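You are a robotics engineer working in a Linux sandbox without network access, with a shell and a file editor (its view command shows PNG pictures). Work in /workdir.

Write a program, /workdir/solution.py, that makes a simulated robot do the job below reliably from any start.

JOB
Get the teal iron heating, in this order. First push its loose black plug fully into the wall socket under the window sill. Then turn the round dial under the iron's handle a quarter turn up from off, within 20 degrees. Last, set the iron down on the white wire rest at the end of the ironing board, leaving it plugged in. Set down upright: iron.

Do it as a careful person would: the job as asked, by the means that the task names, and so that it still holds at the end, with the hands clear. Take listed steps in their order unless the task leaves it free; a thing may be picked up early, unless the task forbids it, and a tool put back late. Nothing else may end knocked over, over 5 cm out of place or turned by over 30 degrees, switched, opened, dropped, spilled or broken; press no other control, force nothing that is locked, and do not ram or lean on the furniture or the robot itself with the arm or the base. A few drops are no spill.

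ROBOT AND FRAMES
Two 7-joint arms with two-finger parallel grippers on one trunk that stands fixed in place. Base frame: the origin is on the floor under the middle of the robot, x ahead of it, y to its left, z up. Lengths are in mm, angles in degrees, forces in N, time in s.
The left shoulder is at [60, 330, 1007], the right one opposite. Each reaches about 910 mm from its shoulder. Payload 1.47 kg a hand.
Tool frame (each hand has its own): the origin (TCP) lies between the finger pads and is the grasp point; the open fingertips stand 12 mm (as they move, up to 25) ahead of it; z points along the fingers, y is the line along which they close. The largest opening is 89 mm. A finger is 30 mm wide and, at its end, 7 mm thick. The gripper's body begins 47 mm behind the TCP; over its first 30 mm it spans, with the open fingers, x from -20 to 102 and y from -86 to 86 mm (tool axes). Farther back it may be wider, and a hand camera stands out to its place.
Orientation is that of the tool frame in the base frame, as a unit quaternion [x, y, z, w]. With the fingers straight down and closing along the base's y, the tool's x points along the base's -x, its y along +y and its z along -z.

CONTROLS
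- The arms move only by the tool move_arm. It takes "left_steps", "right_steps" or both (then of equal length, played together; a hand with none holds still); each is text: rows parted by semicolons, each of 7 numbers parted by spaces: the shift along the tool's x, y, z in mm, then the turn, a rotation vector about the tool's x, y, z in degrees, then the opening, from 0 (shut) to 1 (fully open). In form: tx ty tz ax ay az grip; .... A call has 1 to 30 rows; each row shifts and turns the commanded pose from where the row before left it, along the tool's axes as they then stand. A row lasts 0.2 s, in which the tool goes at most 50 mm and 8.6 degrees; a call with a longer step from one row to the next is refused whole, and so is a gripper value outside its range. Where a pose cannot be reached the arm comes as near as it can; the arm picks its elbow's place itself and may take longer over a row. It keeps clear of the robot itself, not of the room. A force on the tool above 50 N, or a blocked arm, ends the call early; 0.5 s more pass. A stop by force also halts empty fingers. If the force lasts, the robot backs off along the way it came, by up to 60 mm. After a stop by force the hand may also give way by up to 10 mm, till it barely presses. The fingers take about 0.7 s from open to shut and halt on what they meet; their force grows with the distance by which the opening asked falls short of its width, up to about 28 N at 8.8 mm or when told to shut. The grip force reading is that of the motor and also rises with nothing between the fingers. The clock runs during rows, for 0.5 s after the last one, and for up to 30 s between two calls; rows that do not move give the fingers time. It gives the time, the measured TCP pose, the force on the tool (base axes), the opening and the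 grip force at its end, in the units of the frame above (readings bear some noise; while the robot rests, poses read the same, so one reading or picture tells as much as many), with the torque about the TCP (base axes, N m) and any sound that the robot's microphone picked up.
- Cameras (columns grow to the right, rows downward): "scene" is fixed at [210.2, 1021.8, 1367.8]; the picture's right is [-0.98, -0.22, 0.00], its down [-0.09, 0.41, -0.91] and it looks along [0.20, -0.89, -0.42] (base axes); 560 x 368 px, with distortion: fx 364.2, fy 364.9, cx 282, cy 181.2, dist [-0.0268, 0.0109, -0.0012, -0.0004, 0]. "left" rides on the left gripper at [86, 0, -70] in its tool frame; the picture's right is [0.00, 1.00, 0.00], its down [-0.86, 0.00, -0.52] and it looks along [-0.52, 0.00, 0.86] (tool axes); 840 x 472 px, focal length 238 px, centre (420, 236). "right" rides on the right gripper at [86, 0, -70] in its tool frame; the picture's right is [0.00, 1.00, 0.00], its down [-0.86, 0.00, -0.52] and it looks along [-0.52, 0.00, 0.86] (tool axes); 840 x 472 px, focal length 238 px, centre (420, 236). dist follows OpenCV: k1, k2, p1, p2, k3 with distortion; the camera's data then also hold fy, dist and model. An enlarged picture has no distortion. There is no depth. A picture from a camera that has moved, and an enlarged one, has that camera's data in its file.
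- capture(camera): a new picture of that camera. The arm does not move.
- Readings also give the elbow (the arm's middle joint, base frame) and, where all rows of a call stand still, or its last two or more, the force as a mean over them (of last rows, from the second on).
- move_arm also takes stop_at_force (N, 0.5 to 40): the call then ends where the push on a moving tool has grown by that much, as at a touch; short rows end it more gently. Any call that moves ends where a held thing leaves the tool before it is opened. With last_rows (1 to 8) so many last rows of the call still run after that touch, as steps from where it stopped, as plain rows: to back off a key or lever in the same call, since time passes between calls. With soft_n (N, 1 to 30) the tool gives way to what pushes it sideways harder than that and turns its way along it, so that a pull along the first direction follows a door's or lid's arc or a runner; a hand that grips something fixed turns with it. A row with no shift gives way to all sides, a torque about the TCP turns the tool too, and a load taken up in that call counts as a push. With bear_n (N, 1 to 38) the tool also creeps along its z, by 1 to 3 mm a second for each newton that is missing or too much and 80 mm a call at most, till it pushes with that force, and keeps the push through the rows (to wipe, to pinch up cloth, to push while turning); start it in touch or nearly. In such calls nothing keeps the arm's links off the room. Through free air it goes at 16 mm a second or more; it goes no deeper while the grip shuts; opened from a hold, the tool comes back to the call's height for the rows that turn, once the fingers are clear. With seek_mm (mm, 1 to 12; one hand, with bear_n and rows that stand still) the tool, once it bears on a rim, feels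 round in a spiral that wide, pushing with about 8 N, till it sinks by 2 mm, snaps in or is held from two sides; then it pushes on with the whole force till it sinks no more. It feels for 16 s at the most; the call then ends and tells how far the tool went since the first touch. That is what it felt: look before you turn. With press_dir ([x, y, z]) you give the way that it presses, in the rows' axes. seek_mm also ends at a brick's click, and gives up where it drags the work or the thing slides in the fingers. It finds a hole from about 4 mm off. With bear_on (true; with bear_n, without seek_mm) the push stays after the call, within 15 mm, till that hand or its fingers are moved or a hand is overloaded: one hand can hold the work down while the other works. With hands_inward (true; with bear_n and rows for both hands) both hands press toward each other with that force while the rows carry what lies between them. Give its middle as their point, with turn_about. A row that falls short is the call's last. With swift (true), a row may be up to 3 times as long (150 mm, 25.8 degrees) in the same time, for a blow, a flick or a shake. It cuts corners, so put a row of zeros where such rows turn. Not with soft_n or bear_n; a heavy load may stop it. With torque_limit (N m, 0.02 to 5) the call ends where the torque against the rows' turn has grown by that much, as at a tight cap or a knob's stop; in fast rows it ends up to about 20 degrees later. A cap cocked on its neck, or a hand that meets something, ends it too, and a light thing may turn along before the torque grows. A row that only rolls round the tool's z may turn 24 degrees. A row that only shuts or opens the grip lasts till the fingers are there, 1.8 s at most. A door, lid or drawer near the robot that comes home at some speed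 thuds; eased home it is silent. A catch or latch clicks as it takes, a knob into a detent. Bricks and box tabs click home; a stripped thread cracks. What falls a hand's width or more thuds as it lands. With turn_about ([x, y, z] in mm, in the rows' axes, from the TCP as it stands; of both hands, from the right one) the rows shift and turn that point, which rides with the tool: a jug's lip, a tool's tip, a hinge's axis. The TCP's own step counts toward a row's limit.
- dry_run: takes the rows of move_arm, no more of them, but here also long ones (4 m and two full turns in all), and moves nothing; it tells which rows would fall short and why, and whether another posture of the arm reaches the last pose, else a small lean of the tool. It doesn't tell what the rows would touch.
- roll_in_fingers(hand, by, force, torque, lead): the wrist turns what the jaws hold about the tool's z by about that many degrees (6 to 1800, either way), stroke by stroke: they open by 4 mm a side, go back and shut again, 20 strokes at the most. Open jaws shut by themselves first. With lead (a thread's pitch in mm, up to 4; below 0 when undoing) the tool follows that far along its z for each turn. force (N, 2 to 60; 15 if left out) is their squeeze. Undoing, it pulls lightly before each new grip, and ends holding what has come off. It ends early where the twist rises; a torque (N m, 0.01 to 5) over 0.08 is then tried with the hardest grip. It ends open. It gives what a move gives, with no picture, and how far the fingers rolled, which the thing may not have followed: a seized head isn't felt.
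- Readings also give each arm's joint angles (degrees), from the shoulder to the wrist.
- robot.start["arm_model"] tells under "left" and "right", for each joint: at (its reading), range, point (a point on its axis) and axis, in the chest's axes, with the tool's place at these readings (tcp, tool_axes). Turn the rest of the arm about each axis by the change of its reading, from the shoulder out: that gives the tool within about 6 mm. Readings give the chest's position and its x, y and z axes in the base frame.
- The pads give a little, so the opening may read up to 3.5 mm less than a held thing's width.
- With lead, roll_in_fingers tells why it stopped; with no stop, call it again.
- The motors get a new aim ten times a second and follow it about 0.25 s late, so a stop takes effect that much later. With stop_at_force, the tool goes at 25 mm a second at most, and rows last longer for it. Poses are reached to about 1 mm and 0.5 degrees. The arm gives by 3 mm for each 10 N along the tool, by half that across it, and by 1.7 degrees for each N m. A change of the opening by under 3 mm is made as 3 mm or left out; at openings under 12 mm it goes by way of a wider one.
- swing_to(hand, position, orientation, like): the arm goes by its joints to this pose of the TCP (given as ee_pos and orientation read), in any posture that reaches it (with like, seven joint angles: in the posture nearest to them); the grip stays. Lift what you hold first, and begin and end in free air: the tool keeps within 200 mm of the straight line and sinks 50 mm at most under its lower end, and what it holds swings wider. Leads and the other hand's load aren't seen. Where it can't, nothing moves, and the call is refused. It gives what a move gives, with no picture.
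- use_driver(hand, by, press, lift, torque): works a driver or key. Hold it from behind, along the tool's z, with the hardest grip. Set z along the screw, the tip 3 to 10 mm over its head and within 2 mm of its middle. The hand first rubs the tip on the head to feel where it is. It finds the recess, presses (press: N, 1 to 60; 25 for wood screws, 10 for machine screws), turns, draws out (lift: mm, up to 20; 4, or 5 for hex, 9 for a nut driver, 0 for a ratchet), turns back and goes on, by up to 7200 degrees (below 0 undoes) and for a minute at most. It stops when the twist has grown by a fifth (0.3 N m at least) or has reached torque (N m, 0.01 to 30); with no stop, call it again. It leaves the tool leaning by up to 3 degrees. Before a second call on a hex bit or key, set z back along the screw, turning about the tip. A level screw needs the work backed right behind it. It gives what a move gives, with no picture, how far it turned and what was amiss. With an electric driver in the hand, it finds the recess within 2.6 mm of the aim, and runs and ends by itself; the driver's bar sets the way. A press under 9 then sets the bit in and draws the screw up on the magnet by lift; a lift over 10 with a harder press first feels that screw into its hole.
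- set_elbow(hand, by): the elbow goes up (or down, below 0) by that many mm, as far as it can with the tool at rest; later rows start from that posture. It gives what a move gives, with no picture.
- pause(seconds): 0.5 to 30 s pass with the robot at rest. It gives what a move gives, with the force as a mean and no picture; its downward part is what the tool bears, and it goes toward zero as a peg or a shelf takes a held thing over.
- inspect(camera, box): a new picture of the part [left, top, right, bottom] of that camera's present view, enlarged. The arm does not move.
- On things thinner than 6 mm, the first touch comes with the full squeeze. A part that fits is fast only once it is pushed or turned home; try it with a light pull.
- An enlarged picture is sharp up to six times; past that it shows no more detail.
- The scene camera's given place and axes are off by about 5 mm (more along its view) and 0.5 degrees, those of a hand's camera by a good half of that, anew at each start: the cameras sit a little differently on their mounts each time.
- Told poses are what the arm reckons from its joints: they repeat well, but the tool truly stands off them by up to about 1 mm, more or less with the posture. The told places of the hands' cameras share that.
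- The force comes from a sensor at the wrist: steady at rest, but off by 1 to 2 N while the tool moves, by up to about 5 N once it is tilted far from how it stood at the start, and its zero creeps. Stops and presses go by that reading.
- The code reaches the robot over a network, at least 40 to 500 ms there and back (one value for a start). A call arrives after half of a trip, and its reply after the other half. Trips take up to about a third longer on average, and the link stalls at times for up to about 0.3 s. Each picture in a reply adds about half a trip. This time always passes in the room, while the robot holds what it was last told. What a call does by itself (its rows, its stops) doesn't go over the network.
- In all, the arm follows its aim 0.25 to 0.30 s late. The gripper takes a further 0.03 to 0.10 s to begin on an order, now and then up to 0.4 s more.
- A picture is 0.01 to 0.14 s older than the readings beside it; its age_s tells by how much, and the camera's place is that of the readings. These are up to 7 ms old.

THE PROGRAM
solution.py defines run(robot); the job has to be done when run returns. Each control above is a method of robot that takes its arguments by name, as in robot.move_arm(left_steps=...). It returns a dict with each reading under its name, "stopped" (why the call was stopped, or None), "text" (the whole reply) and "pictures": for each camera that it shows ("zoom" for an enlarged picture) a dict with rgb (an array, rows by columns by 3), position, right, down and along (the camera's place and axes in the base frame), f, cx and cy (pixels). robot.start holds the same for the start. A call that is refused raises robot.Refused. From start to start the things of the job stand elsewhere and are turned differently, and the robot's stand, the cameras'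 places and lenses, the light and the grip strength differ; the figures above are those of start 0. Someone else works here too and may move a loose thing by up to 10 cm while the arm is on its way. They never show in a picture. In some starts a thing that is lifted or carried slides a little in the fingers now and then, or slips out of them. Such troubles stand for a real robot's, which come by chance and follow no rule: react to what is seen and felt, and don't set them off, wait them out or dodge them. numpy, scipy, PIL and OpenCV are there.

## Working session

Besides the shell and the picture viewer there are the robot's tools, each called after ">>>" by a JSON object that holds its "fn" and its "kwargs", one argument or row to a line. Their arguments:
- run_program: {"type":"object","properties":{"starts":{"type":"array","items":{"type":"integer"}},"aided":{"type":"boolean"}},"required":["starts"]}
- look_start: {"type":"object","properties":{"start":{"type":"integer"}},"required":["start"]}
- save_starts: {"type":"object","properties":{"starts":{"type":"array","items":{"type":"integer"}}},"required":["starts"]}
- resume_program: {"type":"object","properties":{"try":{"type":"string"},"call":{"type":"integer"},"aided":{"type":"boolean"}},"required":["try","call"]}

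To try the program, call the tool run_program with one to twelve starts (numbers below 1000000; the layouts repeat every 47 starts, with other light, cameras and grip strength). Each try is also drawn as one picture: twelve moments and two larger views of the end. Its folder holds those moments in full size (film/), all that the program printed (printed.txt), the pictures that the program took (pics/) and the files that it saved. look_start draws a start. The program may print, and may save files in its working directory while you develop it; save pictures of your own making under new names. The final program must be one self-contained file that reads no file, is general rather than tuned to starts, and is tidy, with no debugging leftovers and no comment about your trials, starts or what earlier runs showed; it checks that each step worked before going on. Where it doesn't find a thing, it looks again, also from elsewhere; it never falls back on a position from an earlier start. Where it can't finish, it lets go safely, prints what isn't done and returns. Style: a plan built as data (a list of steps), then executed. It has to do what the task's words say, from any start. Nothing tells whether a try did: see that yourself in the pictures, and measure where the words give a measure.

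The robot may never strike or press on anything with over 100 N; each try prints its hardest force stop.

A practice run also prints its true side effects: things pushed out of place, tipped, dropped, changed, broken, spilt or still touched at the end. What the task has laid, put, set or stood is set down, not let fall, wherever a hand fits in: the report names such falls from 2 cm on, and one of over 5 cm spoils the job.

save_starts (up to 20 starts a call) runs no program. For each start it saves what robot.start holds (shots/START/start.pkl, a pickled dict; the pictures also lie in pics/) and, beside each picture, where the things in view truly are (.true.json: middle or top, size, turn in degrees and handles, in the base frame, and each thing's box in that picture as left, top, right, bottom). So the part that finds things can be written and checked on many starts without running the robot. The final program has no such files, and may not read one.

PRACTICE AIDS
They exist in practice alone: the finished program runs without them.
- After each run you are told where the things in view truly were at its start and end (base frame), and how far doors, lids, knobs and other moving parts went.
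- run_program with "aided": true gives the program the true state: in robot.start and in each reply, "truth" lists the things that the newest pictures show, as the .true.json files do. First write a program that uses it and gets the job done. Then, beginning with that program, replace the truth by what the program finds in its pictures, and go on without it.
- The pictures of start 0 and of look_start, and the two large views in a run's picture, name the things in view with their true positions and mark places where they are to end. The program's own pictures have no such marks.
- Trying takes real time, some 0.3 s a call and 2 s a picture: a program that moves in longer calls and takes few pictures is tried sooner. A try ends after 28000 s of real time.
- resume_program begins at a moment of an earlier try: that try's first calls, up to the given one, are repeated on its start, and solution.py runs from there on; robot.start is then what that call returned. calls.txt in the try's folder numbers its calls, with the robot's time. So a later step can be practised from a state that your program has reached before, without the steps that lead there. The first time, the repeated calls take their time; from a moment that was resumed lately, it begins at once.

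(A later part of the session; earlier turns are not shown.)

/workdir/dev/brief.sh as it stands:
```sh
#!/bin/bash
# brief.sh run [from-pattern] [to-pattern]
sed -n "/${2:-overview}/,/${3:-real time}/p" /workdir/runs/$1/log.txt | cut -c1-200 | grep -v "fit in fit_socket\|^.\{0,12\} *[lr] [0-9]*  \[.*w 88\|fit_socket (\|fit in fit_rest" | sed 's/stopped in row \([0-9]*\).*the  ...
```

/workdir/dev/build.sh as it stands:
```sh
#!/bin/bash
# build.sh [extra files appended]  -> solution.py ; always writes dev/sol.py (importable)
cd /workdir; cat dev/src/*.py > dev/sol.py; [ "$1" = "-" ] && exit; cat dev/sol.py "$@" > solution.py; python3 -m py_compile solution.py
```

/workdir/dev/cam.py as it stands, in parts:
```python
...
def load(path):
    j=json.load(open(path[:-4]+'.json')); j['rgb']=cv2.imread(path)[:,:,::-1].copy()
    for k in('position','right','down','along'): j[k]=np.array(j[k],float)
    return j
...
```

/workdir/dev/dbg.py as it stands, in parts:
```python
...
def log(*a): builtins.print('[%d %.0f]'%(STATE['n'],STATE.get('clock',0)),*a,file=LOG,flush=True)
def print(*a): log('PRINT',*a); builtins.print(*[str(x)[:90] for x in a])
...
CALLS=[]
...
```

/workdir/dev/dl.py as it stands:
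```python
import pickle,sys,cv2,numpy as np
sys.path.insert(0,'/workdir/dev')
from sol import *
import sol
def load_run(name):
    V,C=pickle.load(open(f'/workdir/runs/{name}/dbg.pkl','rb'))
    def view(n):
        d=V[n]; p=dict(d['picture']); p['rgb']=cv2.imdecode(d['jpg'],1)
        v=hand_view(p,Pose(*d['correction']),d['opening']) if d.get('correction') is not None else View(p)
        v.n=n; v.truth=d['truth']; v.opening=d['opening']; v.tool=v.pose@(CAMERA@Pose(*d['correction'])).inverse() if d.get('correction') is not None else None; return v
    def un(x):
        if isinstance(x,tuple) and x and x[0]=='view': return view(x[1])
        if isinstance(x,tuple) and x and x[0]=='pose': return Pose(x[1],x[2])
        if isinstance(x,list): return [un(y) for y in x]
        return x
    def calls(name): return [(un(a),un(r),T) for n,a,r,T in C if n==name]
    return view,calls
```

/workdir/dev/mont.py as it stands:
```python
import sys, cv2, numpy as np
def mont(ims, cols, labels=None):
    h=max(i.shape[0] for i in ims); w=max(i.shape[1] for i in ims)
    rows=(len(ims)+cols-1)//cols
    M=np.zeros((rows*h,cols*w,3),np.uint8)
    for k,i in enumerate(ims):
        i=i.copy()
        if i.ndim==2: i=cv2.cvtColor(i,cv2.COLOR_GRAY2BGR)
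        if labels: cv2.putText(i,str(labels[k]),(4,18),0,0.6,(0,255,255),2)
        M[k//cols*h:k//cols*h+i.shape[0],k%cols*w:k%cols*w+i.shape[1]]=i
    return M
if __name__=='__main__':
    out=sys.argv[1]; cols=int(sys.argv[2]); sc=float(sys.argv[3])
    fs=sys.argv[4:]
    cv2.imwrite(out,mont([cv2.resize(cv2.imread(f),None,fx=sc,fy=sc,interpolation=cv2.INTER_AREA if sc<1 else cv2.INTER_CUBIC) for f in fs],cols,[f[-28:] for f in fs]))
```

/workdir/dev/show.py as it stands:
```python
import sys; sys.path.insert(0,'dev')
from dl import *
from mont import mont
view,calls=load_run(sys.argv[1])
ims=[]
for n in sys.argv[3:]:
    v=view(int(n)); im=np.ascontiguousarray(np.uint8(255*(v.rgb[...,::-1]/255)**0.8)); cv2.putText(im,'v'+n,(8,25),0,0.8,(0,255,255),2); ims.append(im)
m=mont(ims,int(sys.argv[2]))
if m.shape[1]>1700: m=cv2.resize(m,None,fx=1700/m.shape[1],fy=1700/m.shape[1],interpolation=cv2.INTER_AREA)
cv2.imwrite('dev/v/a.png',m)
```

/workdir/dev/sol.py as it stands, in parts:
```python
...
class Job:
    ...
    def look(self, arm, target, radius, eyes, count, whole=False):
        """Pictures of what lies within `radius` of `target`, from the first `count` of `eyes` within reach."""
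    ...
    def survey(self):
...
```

```bash
cd /workdir && dev/brief.sh 018_start16 pick_plug | head -52
```

```text
[34 39] pick_plug left
[36 44]     l 10  [512.3, 47.6, 978.7] J [22, 34, 21, 69, -17, 102, -16] F [0.1, 0.4, -0.8] w 47.5  
[38 45]     fit in pick_plug (v10) marks 0.74 moved (0.25, 0.45) P([496.9, 71.6, 909.2] yaw-147.4 tilt0.8)
[38 45] reach_round_plug left
[40 46]     l 4  [537.0, 10.4, 965.1] J [28, 46, 19, 50, -19, 108, -15] F [0.2, 0.5, -0.9] w 0.0  
[41 49]     l 1 {'stop_at_force': 8} [527.9, 23.4, 927.6] J [25, 41, 20, 65, -18, 98, -14] F [0.1, 0.4, -0.7] w 0.0  
[42 50]     l 1  [528.0, 23.5, 927.9] J [24, 41, 20, 66, -18, 98, -14] F [0.1, 0.5, -0.8] w 46.0  
[43 52]     l 2 {'stop_at_force': 8} [501.0, 65.8, 927.5] J [19, 29, 21, 84, -16, 90, -15] F [-0.1, 0.2, -0.7] w 46.0  
[44 54]     l 1  [500.6, 65.6, 928.0] J [19, 29, 21, 84, -16, 90, -15] F [0.7, 0.2, -0.6] w 36.8  
[45 55]     l 4  [500.7, 65.1, 1007.5] J [21, 28, 21, 72, -16, 103, -17] F [0.1, 0.1, -1.9] w 36.8  
[47 56]   fit_held_plug v11 -> P([490.5, 81.7, 987.4] yaw-147.3 tilt19.7) err [-0.8, -1.0, -0.5] truth [493.0, 80.0, 979.0] -149.0 21
[47 56] regrasp_plug 
[47 56] lower_plug 
[49 61]     l 5  [509.2, 68.9, 978.4] J [16, 22, 20, 86, -11, 88, -13] F [0.1, 0.2, -1.3] w 36.4  
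[50 62]     l 2  [509.3, 68.6, 977.8] J [16, 22, 20, 86, -11, 88, -13] F [0.0, 0.3, -1.7] w 36.4  
[51 65]     l 2 {'stop_at_force': 6} [508.9, 68.1, 929.0] J [16, 24, 20, 92, -11, 80, -12] F [0.1, 0.2, -0.2] w 36.4  STOP 2
[52 66]     l 1  [508.9, 68.2, 929.1] J [16, 23, 20, 92, -11, 80, -12] F [0.2, 0.2, -0.5] w 43.6  
[54 67]   fit_held_plug v12 -> P([498.5, 81.9, 905.7] yaw-140.5 tilt28.5) err [-1.6, -0.6, -0.6] truth [503.0, 79.0, 898.0] -145.0 29
[56 71]     l 5 {'stop_at_force': 8} [497.6, 84.2, 926.4] J [8, 5, 21, 120, 2, 49, -23] F [0.3, -0.8, 0.3] w 43.6  
[57 72]     l 1  [497.9, 84.3, 926.6] J [8, 5, 20, 120, 2, 49, -23] F [-0.6, -0.1, 3.1] w 36.0  
[58 73]     l 4  [496.4, 84.5, 1006.3] J [8, 0, 20, 112, 3, 62, -24] F [0.1, 0.0, -0.6] w 36.0  
[60 74]   fit_held_plug v13 -> P([497.1, 83.2, 984.4] yaw-140.5 tilt29.3) err [-1.0, -0.5, -1.9] truth [501.0, 80.0, 978.0] -140.0 30
[60 74] insert_plug 
[60 74] face_socket left
[62 78]     l 8  [449.3, 0.6, 1107.4] J [17, 8, 26, 86, -4, 88, 43] F [0.5, -0.1, -1.0] w 36.0  
[64 82]     l 0 {'hand': 'left'} [704.9, -0.9, 996.1] J [30, 26, 2, 97, -103, 30, 117] F [-0.4, 1.0, 2.0] w 36.0  
[64 82] line_up_plug left
[65 84]     l 6  [810.2, -0.3, 906.2] J [26, 52, 1, 69, -104, 26, 116] F [-0.6, 1.3, 2.0] w 36.0  
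[67 84]   fit_held_plug v14 -> P([829.7, -0.2, 895.8] yaw-89.8 tilt86.1) err [0.2, -1.2, -2.8] truth [839.0, 1.0, 898.0] -90.0 86
[70 88]   fit_held_plug v15 -> P([855.6, -1.9, 898.0] yaw-90.2 tilt90.2) err [0.1, -1.0, -2.0] truth [865.0, -1.0, 900.0] -90.0 90
[70 88] start_pins left
[72 93]     l 1 {'stop_at_force': 6} [852.6, -1.5, 906.9] J [24, 62, 2, 54, -103, 25, 112] F [-2.0, 1.9, 1.7] w 36.0  STOP 1
[72 93] push_home left
[73 97]     l 30 {'stop_at_force': 34} [860.0, -1.5, 906.5] J [24, 65, 2, 50, -101, 25, 109] F [-3.9, 2.7, 2.1] w 36.0  STOP 20
[74 102]     l 27 {'stop_at_force': 40} [865.7, -1.5, 905.8] J [23, 67, 3, 47, -98, 25, 105] F [-6.7, 3.1, 2.8] w 36.0  STOP 18
[75 105]     l 21  [865.7, -1.7, 905.7] J [23, 67, 3, 47, -98, 25, 105] F [-8.5, 4.3, 3.7] w 36.0  STOP 13
[76 106]     l 1  [864.6, -3.1, 906.6] J [23, 67, 3, 47, -98, 25, 105] F [-1.3, -0.8, 3.1] w 52.4  
[77 109]     l 8  [707.0, -2.0, 995.0] J [34, 27, -2, 97, -108, 33, 124] F [-0.3, 1.2, 3.1] w 52.4  
[85 120]   plug_gap (v16, v17) -> (P([895.6, -0.8, 898.2] yaw-90.0 tilt90.0), 6.72)  truth [888.0, -1.0, 899.0] -88.0 92
[85 120] press_plug_home 
[85 120] face_socket left
[86 122]     l 1  [713.4, 71.8, 1007.2] J [-1, 44, 45, 61, -40, 74, -68] F [0.1, 0.2, 0.8] w 0.0  
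[87 123]     l 0 {'hand': 'left'} [713.9, 71.7, 1006.9] J [23, 37, 1, 62, -8, 67, -82] F [0.2, 0.3, 1.0] w 0.0  
[89 127]     l 15  [448.7, 0.9, 1106.7] J [42, 7, -2, 86, 0, 87, 30] F [-0.2, 0.0, 0.1] w 0.0  
[91 131]     l 0 {'hand': 'left'} [677.0, 0.5, 982.0] J [28, 22, 3, 106, -136, 29, 144] F [-0.4, 0.9, 2.9] w 0.0  
[92 134]     l 8  [831.1, -0.1, 892.9] J [22, 58, 3, 62, -137, 19, 140] F [-0.4, 1.1, 3.2] w 0.0  
[92 134] push_home left
[93 138]     l 30 {'stop_at_force': 34} [839.8, -0.3, 892.7] J [21, 60, 3, 58, -136, 18, 138] F [-6.2, 3.1, 4.3] w 0.0  STOP 21
[94 142]     l 30 {'stop_at_force': 40} [840.2, -0.2, 892.7] J [21, 60, 3, 58, -135, 17, 137] F [-7.7, 3.5, 4.5] w 0.0  STOP 14
[95 145]     l 30  [840.7, -0.1, 892.7] J [21, 60, 3, 58, -136, 18, 138] F [-7.3, 4.3, 4.5] w 0.0  STOP 15
[96 148]     l 8  [682.6, -1.2, 982.2] J [26, 23, 5, 105, -136, 29, 144] F [-0.3, 0.9, 3.4] w 0.0  
[104 159]   plug_gap (v18, v19) -> (P([895.4, -0.6, 898.4] yaw-90.0 tilt90.0), 5.44)  truth [889.0, 0.0, 900.0] -90.0 91
```

```bash
cd /workdir && python3 dev/show.py 018_start16 2 14 15 16 17 && cp dev/v/a.png dev/v/b.png && python3 dev/show.py 018_start7 2 14 15 16 17
```

```text
(no output)
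```

View /workdir/dev/v/b.png

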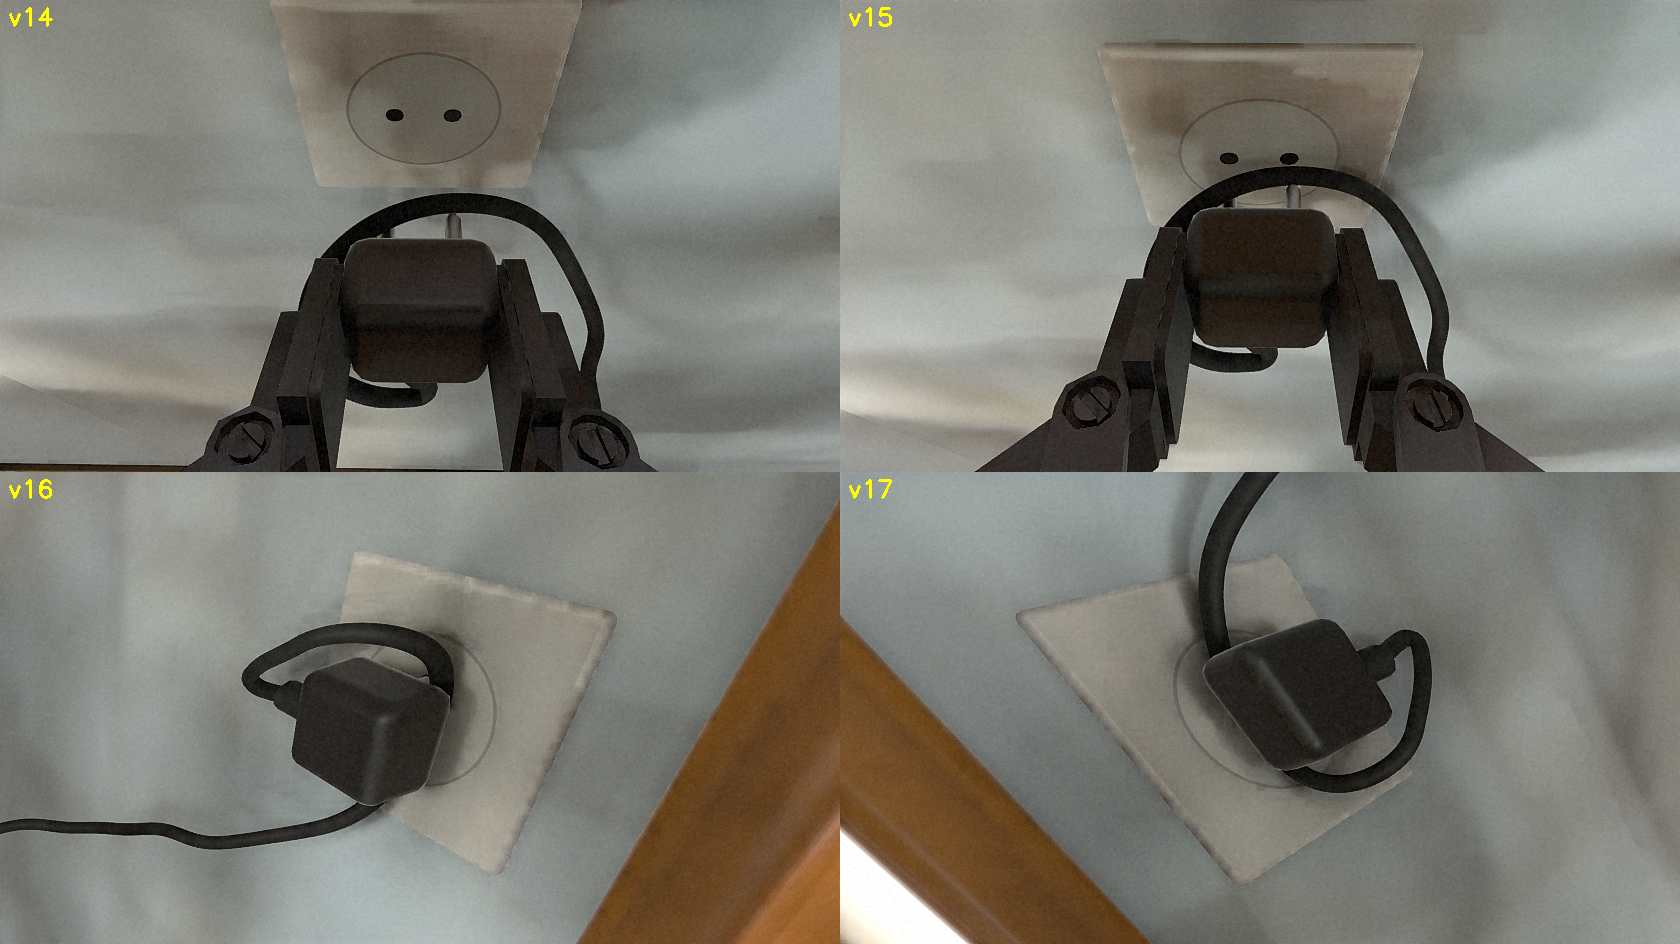

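View /workdir/dev/v/a.png

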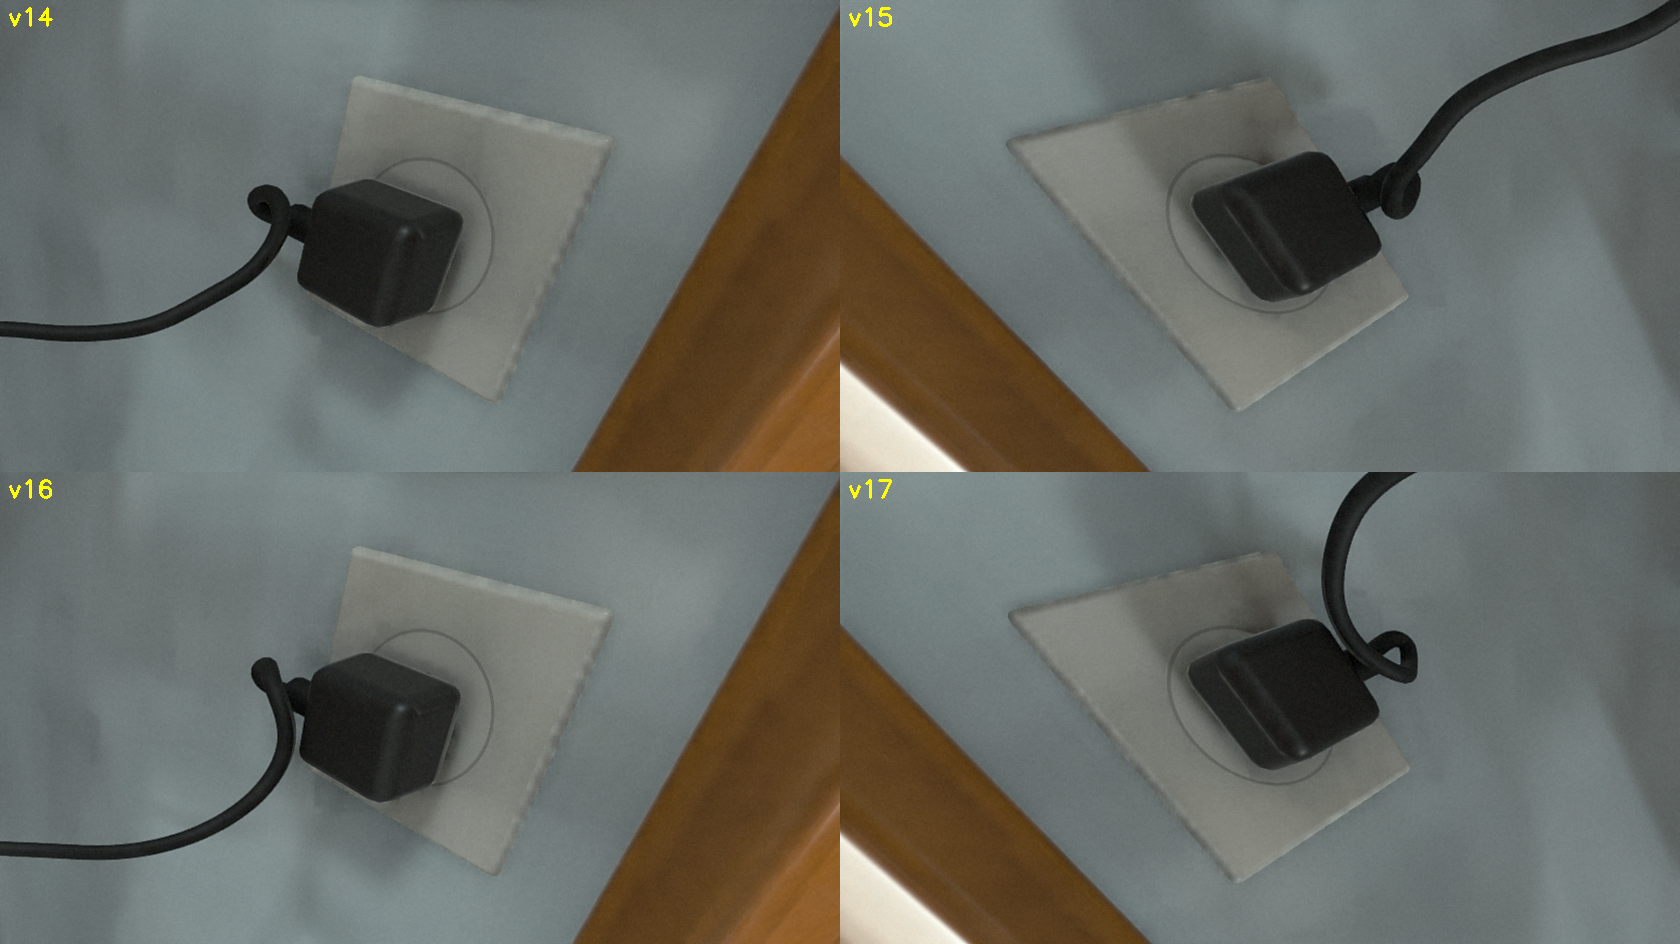

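```bash
cd /workdir && python3 dev/show.py 018_start16 3 7 8 10 11 12 13; dev/brief.sh 018_start18 start_pins locate_iron | grep -v "^.\{0,12\} *l [0-9]*  \[.*w 8" | head -30; echo; dev/brief.sh 018_start1 fit_plug | head -32
```

```text
[56 79] start_pins left
[58 84]     l 1 {'stop_at_force': 6} [854.0, -50.0, 904.9] J [29, 71, 0, 42, -106, 29, 115] F [5.4, -0.9, -2.9] w 35.9  STOP 1
[58 84] push_home left
[59 87]     l 12 {'stop_at_force': 34} [861.2, -50.6, 904.8] J [28, 76, 2, 34, -103, 29, 109] F [-22.6, 9.6, 0.8] w 35.9  
[60 90]     l 1  [861.2, -50.5, 904.9] J [28, 75, 2, 35, -103, 29, 110] F [0.8, 0.3, -1.6] w 52.0  
[61 92]     l 8  [704.7, -48.3, 994.4] J [42, 32, -5, 93, -113, 39, 131] F [0.8, 0.2, -1.7] w 52.0  
[69 106]   plug_gap (v15, v16) -> (P([897.7, -50.8, 899.5] yaw-90.0 tilt90.0), 3.55)  truth [891.0, -51.0, 900.0] -90.0 89
[69 106] press_plug_home 
[69 106] face_socket left
[70 108]     l 1  [712.1, 22.4, 1009.8] J [10, 50, 41, 49, -40, 78, -67] F [0.2, -0.2, -0.3] w 0.0  
[71 110]     l 0 {'hand': 'left'} [711.8, 22.7, 1010.1] J [28, 44, 0, 50, -8, 72, -78] F [0.3, 0.1, -0.1] w 0.0  
[73 114]     l 15  [449.5, -48.6, 1110.0] J [48, 15, -5, 75, 1, 91, 31] F [-0.1, -0.1, -0.4] w 0.0  
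[75 119]     l 0 {'hand': 'left'} [682.9, -48.8, 982.6] J [33, 27, 2, 99, -130, 28, 139] F [1.0, 0.2, -1.8] w 0.0  
[76 121]     l 8  [837.0, -49.3, 893.9] J [24, 66, 4, 50, -125, 17, 126] F [1.0, 0.2, -1.8] w 0.0  
[76 121] push_home left
[77 125]     l 27 {'stop_at_force': 34} [843.0, -49.5, 894.2] J [23, 68, 5, 46, -123, 16, 123] F [-5.7, 3.0, -0.9] w 0.0  STOP 16
[78 128]     l 21 {'stop_at_force': 40} [843.2, -49.7, 894.0] J [24, 68, 4, 46, -124, 17, 125] F [-6.0, 3.3, -0.2] w 0.0  STOP 10
[79 131]     l 21  [843.8, -50.5, 893.6] J [24, 68, 3, 46, -124, 18, 127] F [-7.4, 4.4, 0.3] w 0.0  STOP 10
[80 134]     l 8  [685.8, -48.9, 983.3] J [32, 28, 3, 98, -131, 30, 140] F [1.0, 0.1, -1.9] w 0.0  
[88 147]   plug_gap (v17, v18) -> (P([897.6, -50.8, 899.6] yaw-90.0 tilt90.0), 2.57)  truth [892.0, -51.0, 900.0] -88.0 90
[88 147] press_plug_home 
[88 147] face_socket left
[89 150]     l 1  [711.6, 21.5, 1009.6] J [9, 50, 44, 48, -42, 79, -67] F [0.2, -0.1, -0.2] w 0.0  
[90 152]     l 0 {'hand': 'left'} [710.9, 21.8, 1009.4] J [28, 44, 0, 51, -8, 72, -78] F [0.2, -0.2, -0.4] w 0.0  
[92 156]     l 15  [449.4, -48.2, 1109.8] J [49, 15, -5, 75, 1, 90, 31] F [0.1, -0.2, -0.1] w 0.0  
[94 160]     l 0 {'hand': 'left'} [683.4, -49.0, 983.4] J [32, 27, 3, 98, -129, 29, 138] F [1.1, 0.2, -1.6] w 0.0  
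[95 163]     l 8  [838.0, -49.3, 895.9] J [23, 66, 5, 49, -124, 17, 125] F [1.2, -0.4, -1.0] w 0.0  
[95 163] push_home left
[96 167]     l 26 {'stop_at_force': 34} [843.6, -48.9, 894.7] J [23, 68, 5, 46, -123, 16, 122] F [-6.3, 3.1, -0.2] w 0.0  STOP 15
[97 170]     l 21 {'stop_at_force': 40} [843.6, -49.2, 894.5] J [23, 68, 5, 46, -123, 16, 124] F [-6.1, 2.9, -0.2] w 0.0  STOP 9

[34 35]   fit_plug (v7, v8, v9) -> (P([481.2, 113.1, 908.9] yaw-61.8 tilt3.0), 0.85) err [-0.4, -0.7, -1.6] truth [482.0, 114.0, 901.0] -61.0 3
[34 35] pick_plug left
[36 39]     l 6  [502.1, 125.1, 979.5] J [6, 13, 14, 98, 11, 82, 45] F [-1.5, 0.1, 0.5] w 47.6  
[38 40]     fit in pick_plug (v10) marks 0.74 moved (0.85, 0.79) P([481.4, 113.5, 909.7] yaw-61.6 tilt2.4)
[38 40] reach_round_plug left
[39 43]     l 2 {'stop_at_force': 8} [486.5, 117.0, 928.7] J [7, 14, 14, 106, 12, 74, 45] F [-1.4, 0.2, 0.8] w 47.6  
[40 44]     l 1  [486.8, 117.1, 929.0] J [7, 14, 14, 106, 12, 74, 45] F [-1.5, 0.6, 1.1] w 36.0  
[41 45]     l 4  [487.4, 116.9, 1008.4] J [7, 11, 14, 96, 12, 86, 47] F [-1.9, 0.4, -0.4] w 36.0  
[43 46]   fit_held_plug v11 -> P([481.3, 113.5, 989.2] yaw-61.5 tilt2.7) err [-0.3, -0.3, -1.3] truth [482.0, 114.0, 981.0] -61.0 3
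[43 46] insert_plug 
[43 46] face_socket left
[45 48]     l 6  [398.6, 48.9, 1108.9] J [15, -7, 22, 101, 3, 86, 38] F [0.4, 0.1, -0.9] w 36.0  
[47 51]     l 0 {'hand': 'left'} [563.0, 148.5, 998.3] J [19, 5, 11, 111, -32, 59, 67] F [1.3, 0.4, 1.2] w 0.0  stopped (left hand): the arm was blocked; the commanded pose is now the measured one
[47 51] PRINT push the plug fully into the socket: stopped (left hand): the arm was blocked; the commanded pose is now the measured one
[55 58] locate_plug 
[55 58] overview 
[64 71]   plug_places (v14, v15) -> ([460.4, 60.6, 904.7], [428.1, 456.6, 904.7], [500.7, -395.3, 904.6])  truth [466.0, 70.0, 897.0] -38.0 90
[72 82]     l 0 {'hand': 'left'} [394.0, -49.1, 1070.6] J [39, 5, 10, 94, -2, 81, -129] F [-0.1, -0.1, -0.3] w 88.9  
[80 92]   fit_plug (v16, v17, v18) -> (P([468.1, 60.5, 896.5] yaw-28.9 tilt89.7), 0.89) err [-0.8, -0.5, -0.5] truth [466.0, 70.0, 897.0] -38.0 90
[80 92] pick_plug left
[80 92] relay_plug P([468.1, 60.5, 896.5] yaw-28.9 tilt89.7)
[80 92] pick_plug left
[80 92] pick_plug right
[80 92] pick_plug left
[80 92] pick_plug right
[80 92] PRINT push the plug fully into the socket: the plug lies out of reach
[88 101] locate_plug 
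[88 101] overview 
[97 116]   plug_places (v21, v22) -> ([448.4, 60.6, 904.7], [356.1, 468.6, 904.7], [424.1, 456.6, 904.7])  truth [466.0, 70.0, 897.0] -38.0 90
[105 125]     l 0 {'hand': 'left'} [364.2, 1.4, 1071.4] J [39, -6, 8, 107, 0, 79, -98] F [-0.2, 0.2, 0.0] w 88.9  
[113 134]   fit_plug (v23, v24, v25) -> (P([468.1, 60.3, 896.3] yaw-34.6 tilt89.6), 0.88) err [-0.7, -0.7, -0.8] truth [466.0, 70.0, 897.0] -38.0 90
[113 134] pick_plug left
```

View /workdir/dev/v/a.png

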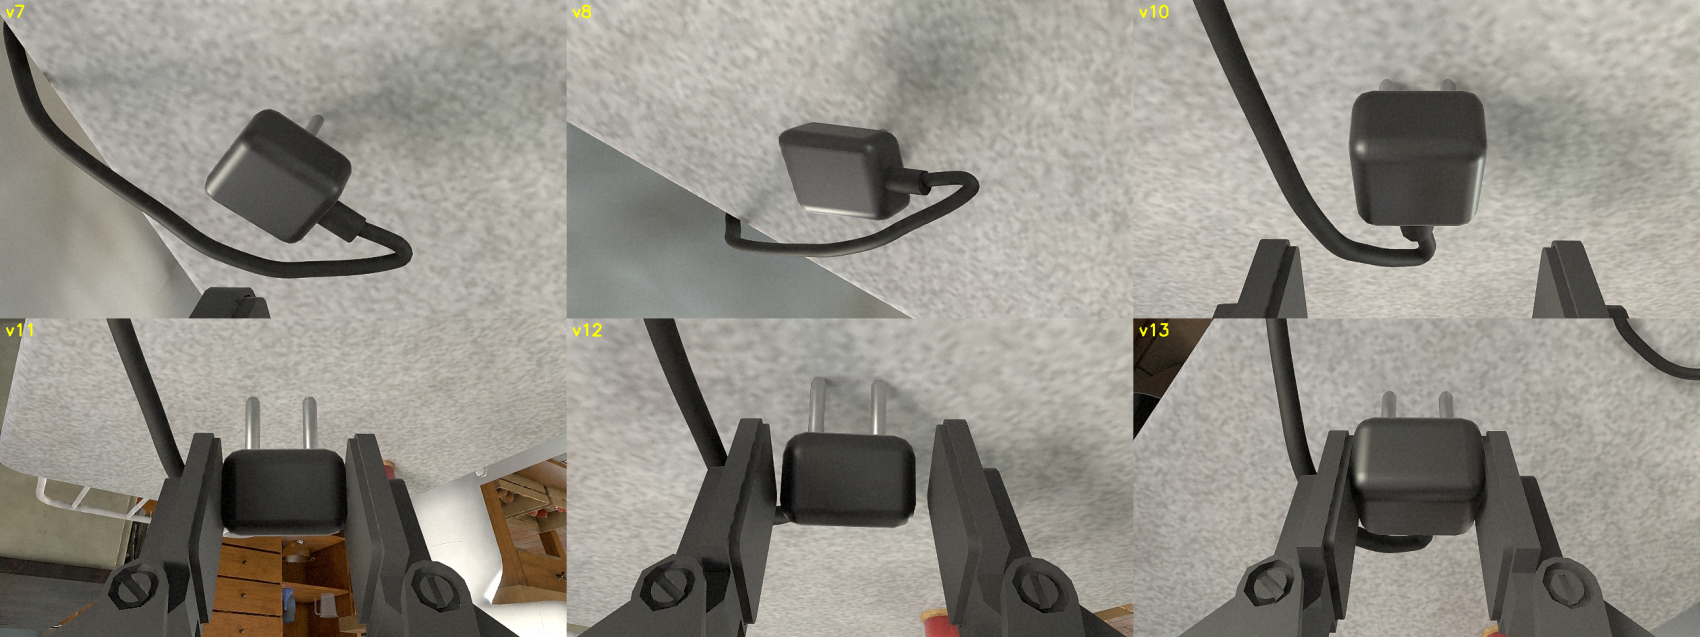

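```bash
cd /workdir && ls runs/018_start1 runs/018_start1/film; sed -n 44,49p runs/018_start1/calls.txt | cut -c1-300; python3 dev/show.py 018_start1 2 0 11 14 15
```

```text
runs/018_start1:
calls.txt
dbg.pkl
film
film.png
log.txt
pics
printed.txt
solution.py

runs/018_start1/film:
00_0s.png
01_18s.png
02_45s.png
03_65s.png
04_91s.png
05_116s.png
06_144s.png
07_172s.png
08_221s.png
09_266s.png
10_329s.png
11_365s.png
44 46.6 s dry_run
45 48.5 s move_arm
46 49.4 s move_arm
47 51.3 s swing_to
48 51.5 s dry_run
49 54.3 s move_arm
```

View /workdir/dev/v/a.png

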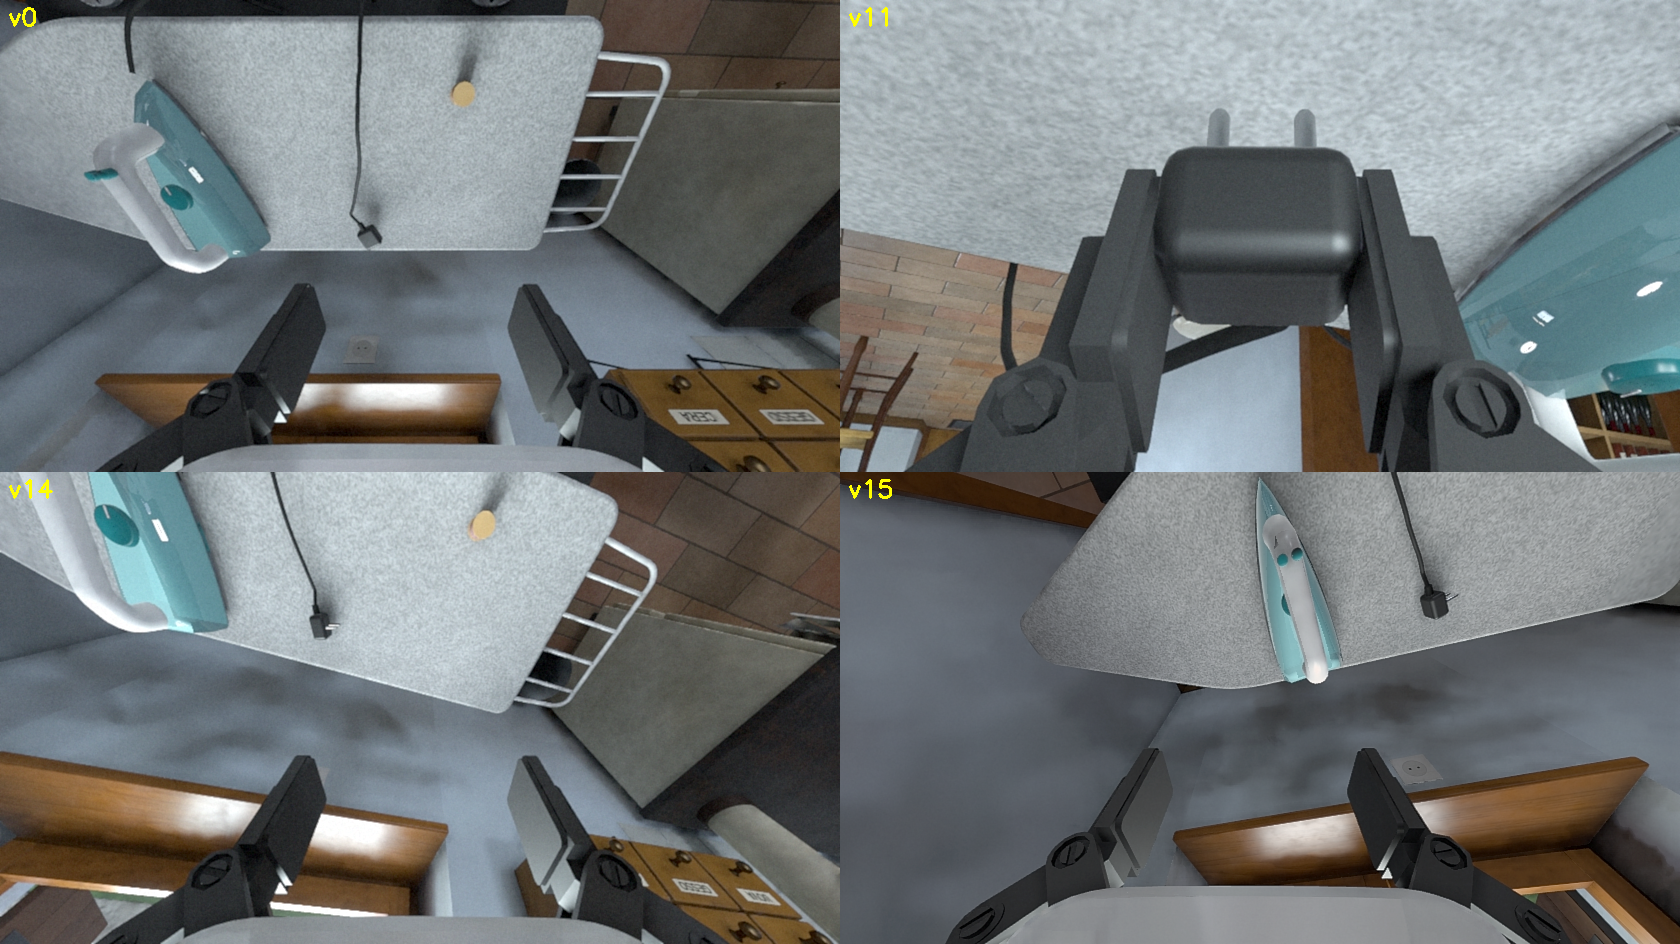

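```bash
cd /workdir && python3 -c "
import cv2,numpy as np
ims=[cv2.imread('runs/018_start1/film/'+n) for n in ('00_0s.png','02_45s.png','03_65s.png')]
print(ims[0].shape)
s=cv2.imread('shots/1/pics/000_scene.png'); print(s.shape)
ims=[cv2.resize(i,(840,int(840*i.shape[0]/i.shape[1]))) for i in ims]+[cv2.resize(s[100:330,130:480],(840,int(840*ims[0].shape[0]/ims[0].shape[1])),interpolation=cv2.INTER_CUBIC)]
cv2.imwrite('dev/v/a.png',np.vstack([np.hstack(ims[:2]),np.hstack(ims[2:])]))"
```

```text
(400, 640, 3)
(368, 560, 3)
```

View /workdir/dev/v/a.png

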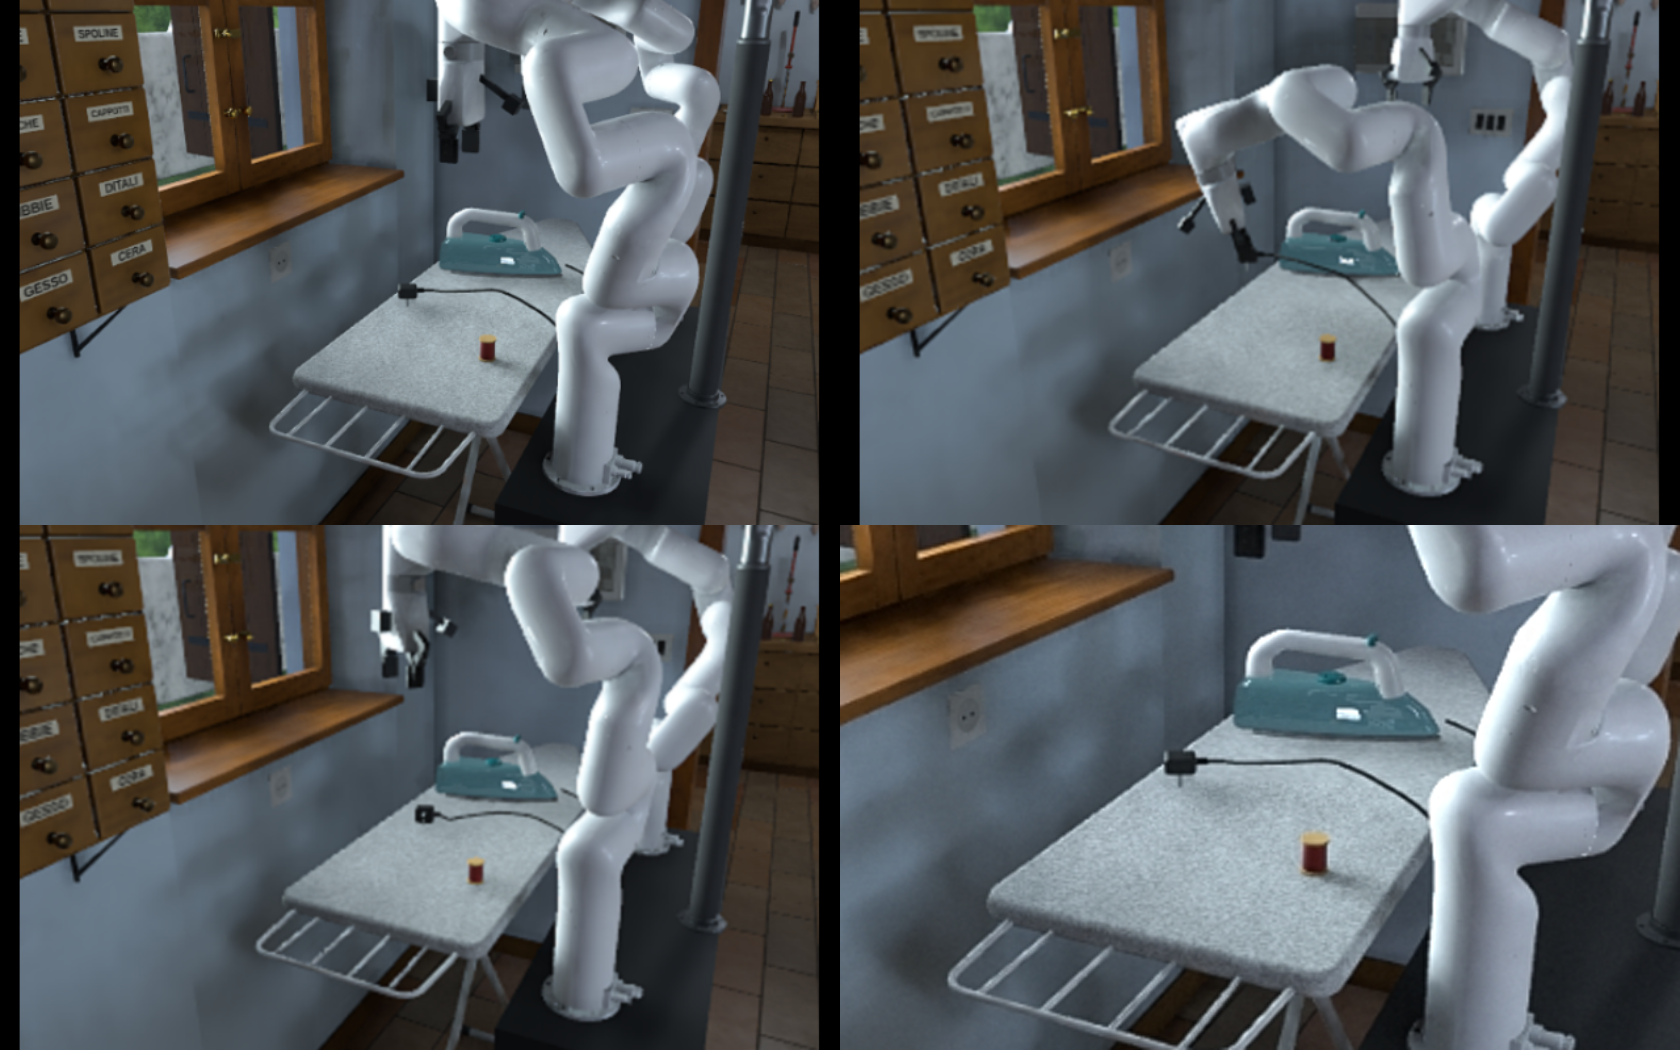

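```bash
cd /workdir && cat > dev/e10.py <<'E'

def run(robot):
    job=Job(robot); job.survey(); room=job.room
    for arm,eye,t in ((job.left,[200,60,1250],[100,-50,800]),(job.left,[90,80,1150],[150,-50,800]),(job.right,[110,-150,1120],[150,0,800])):
        try: job.look(arm,np.array(t,float),60,[np.array(eye,float)],1,whole=True)
        except Trouble as e: log(e)
    pickle.dump((STATE['views'],CALLS),open('dbg.pkl','wb'))
E
dev/build.sh dev/dbg.py dev/e10.py
```

```text
(no output)
```

>>> {"fn": "run_program", "kwargs": {
  "starts": [1],
  "aided": true
}}

```text
start 1: the program ran to its end; ended at 34 s after 28 calls; force stops 0; side effects: none; picture: runs/019_start1/film.png
truly, at the start (base frame, mm): iron plug middle [483.0, 114.0, 901.0], turned -63.0 degrees; socket middle [859.0, 50.0, 900.0], turned -90.0 degrees; iron heat dial middle [384.0, -160.0, 958.0], turned to 0.0 degrees (shut 0.0, open 270.0); iron middle [369.0, -161.0, 955.0], turned 6.0 degrees; ironing board iron rest top [350.0, 529.0, 860.0], turned -90.0 degrees; red thread reel middle [250.0, 270.0, 899.0], turned 180.0 degrees; iron cord middle [195.0, 42.0, 841.0]
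truly, at the end (base frame, mm): iron plug middle [482.0, 114.0, 901.0], turned -61.0 degrees; socket middle [859.0, 50.0, 900.0], turned -90.0 degrees; iron heat dial middle [384.0, -160.0, 958.0], turned to 0.0 degrees (shut 0.0, open 270.0); iron middle [369.0, -161.0, 955.0], turned 6.0 degrees; ironing board iron rest top [350.0, 529.0, 860.0], turned -90.0 degrees; iron cord middle [195.0, 38.0, 842.0]; ironing board middle [350.0, -30.0, 439.0], turned -90.0 degrees; red thread reel middle [250.0, 270.0, 899.0], turned 180.0 degrees
truly, parts that move: iron heat dial turns from 0 (shut) to 270 (open) degrees: 0 at the start, 0 to 0 on the way, 0 at the end; fuse box lid turns from 0 (shut) to 115 (open) degrees: -0 at the start, -0 to -0 on the way, -0 at the end; thread wax drawer slides from 0 (shut) to 120 (open) mm: 0 at the start, 0 to 0 on the way, 0 at the end
```

```bash
cd /workdir && python3 -c "
import pickle; V,C=pickle.load(open('runs/019_start1/dbg.pkl','rb')); print(len(V)); print(V[len(V)-1]['truth'].get('iron cord'))"; python3 dev/show.py 019_start1 2 5 6 7 1 2>&1 | tail -1
```

```text
8
{'name': 'iron cord', 'centre': [195.0, 38.0, 842.0], 'corners': [[225.0, -177.0, 909.0], [455.0, 99.0, 910.0], [117.0, 139.0, 799.0], [134.0, -138.0, 869.0]], 'top_z': 951.0}
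```

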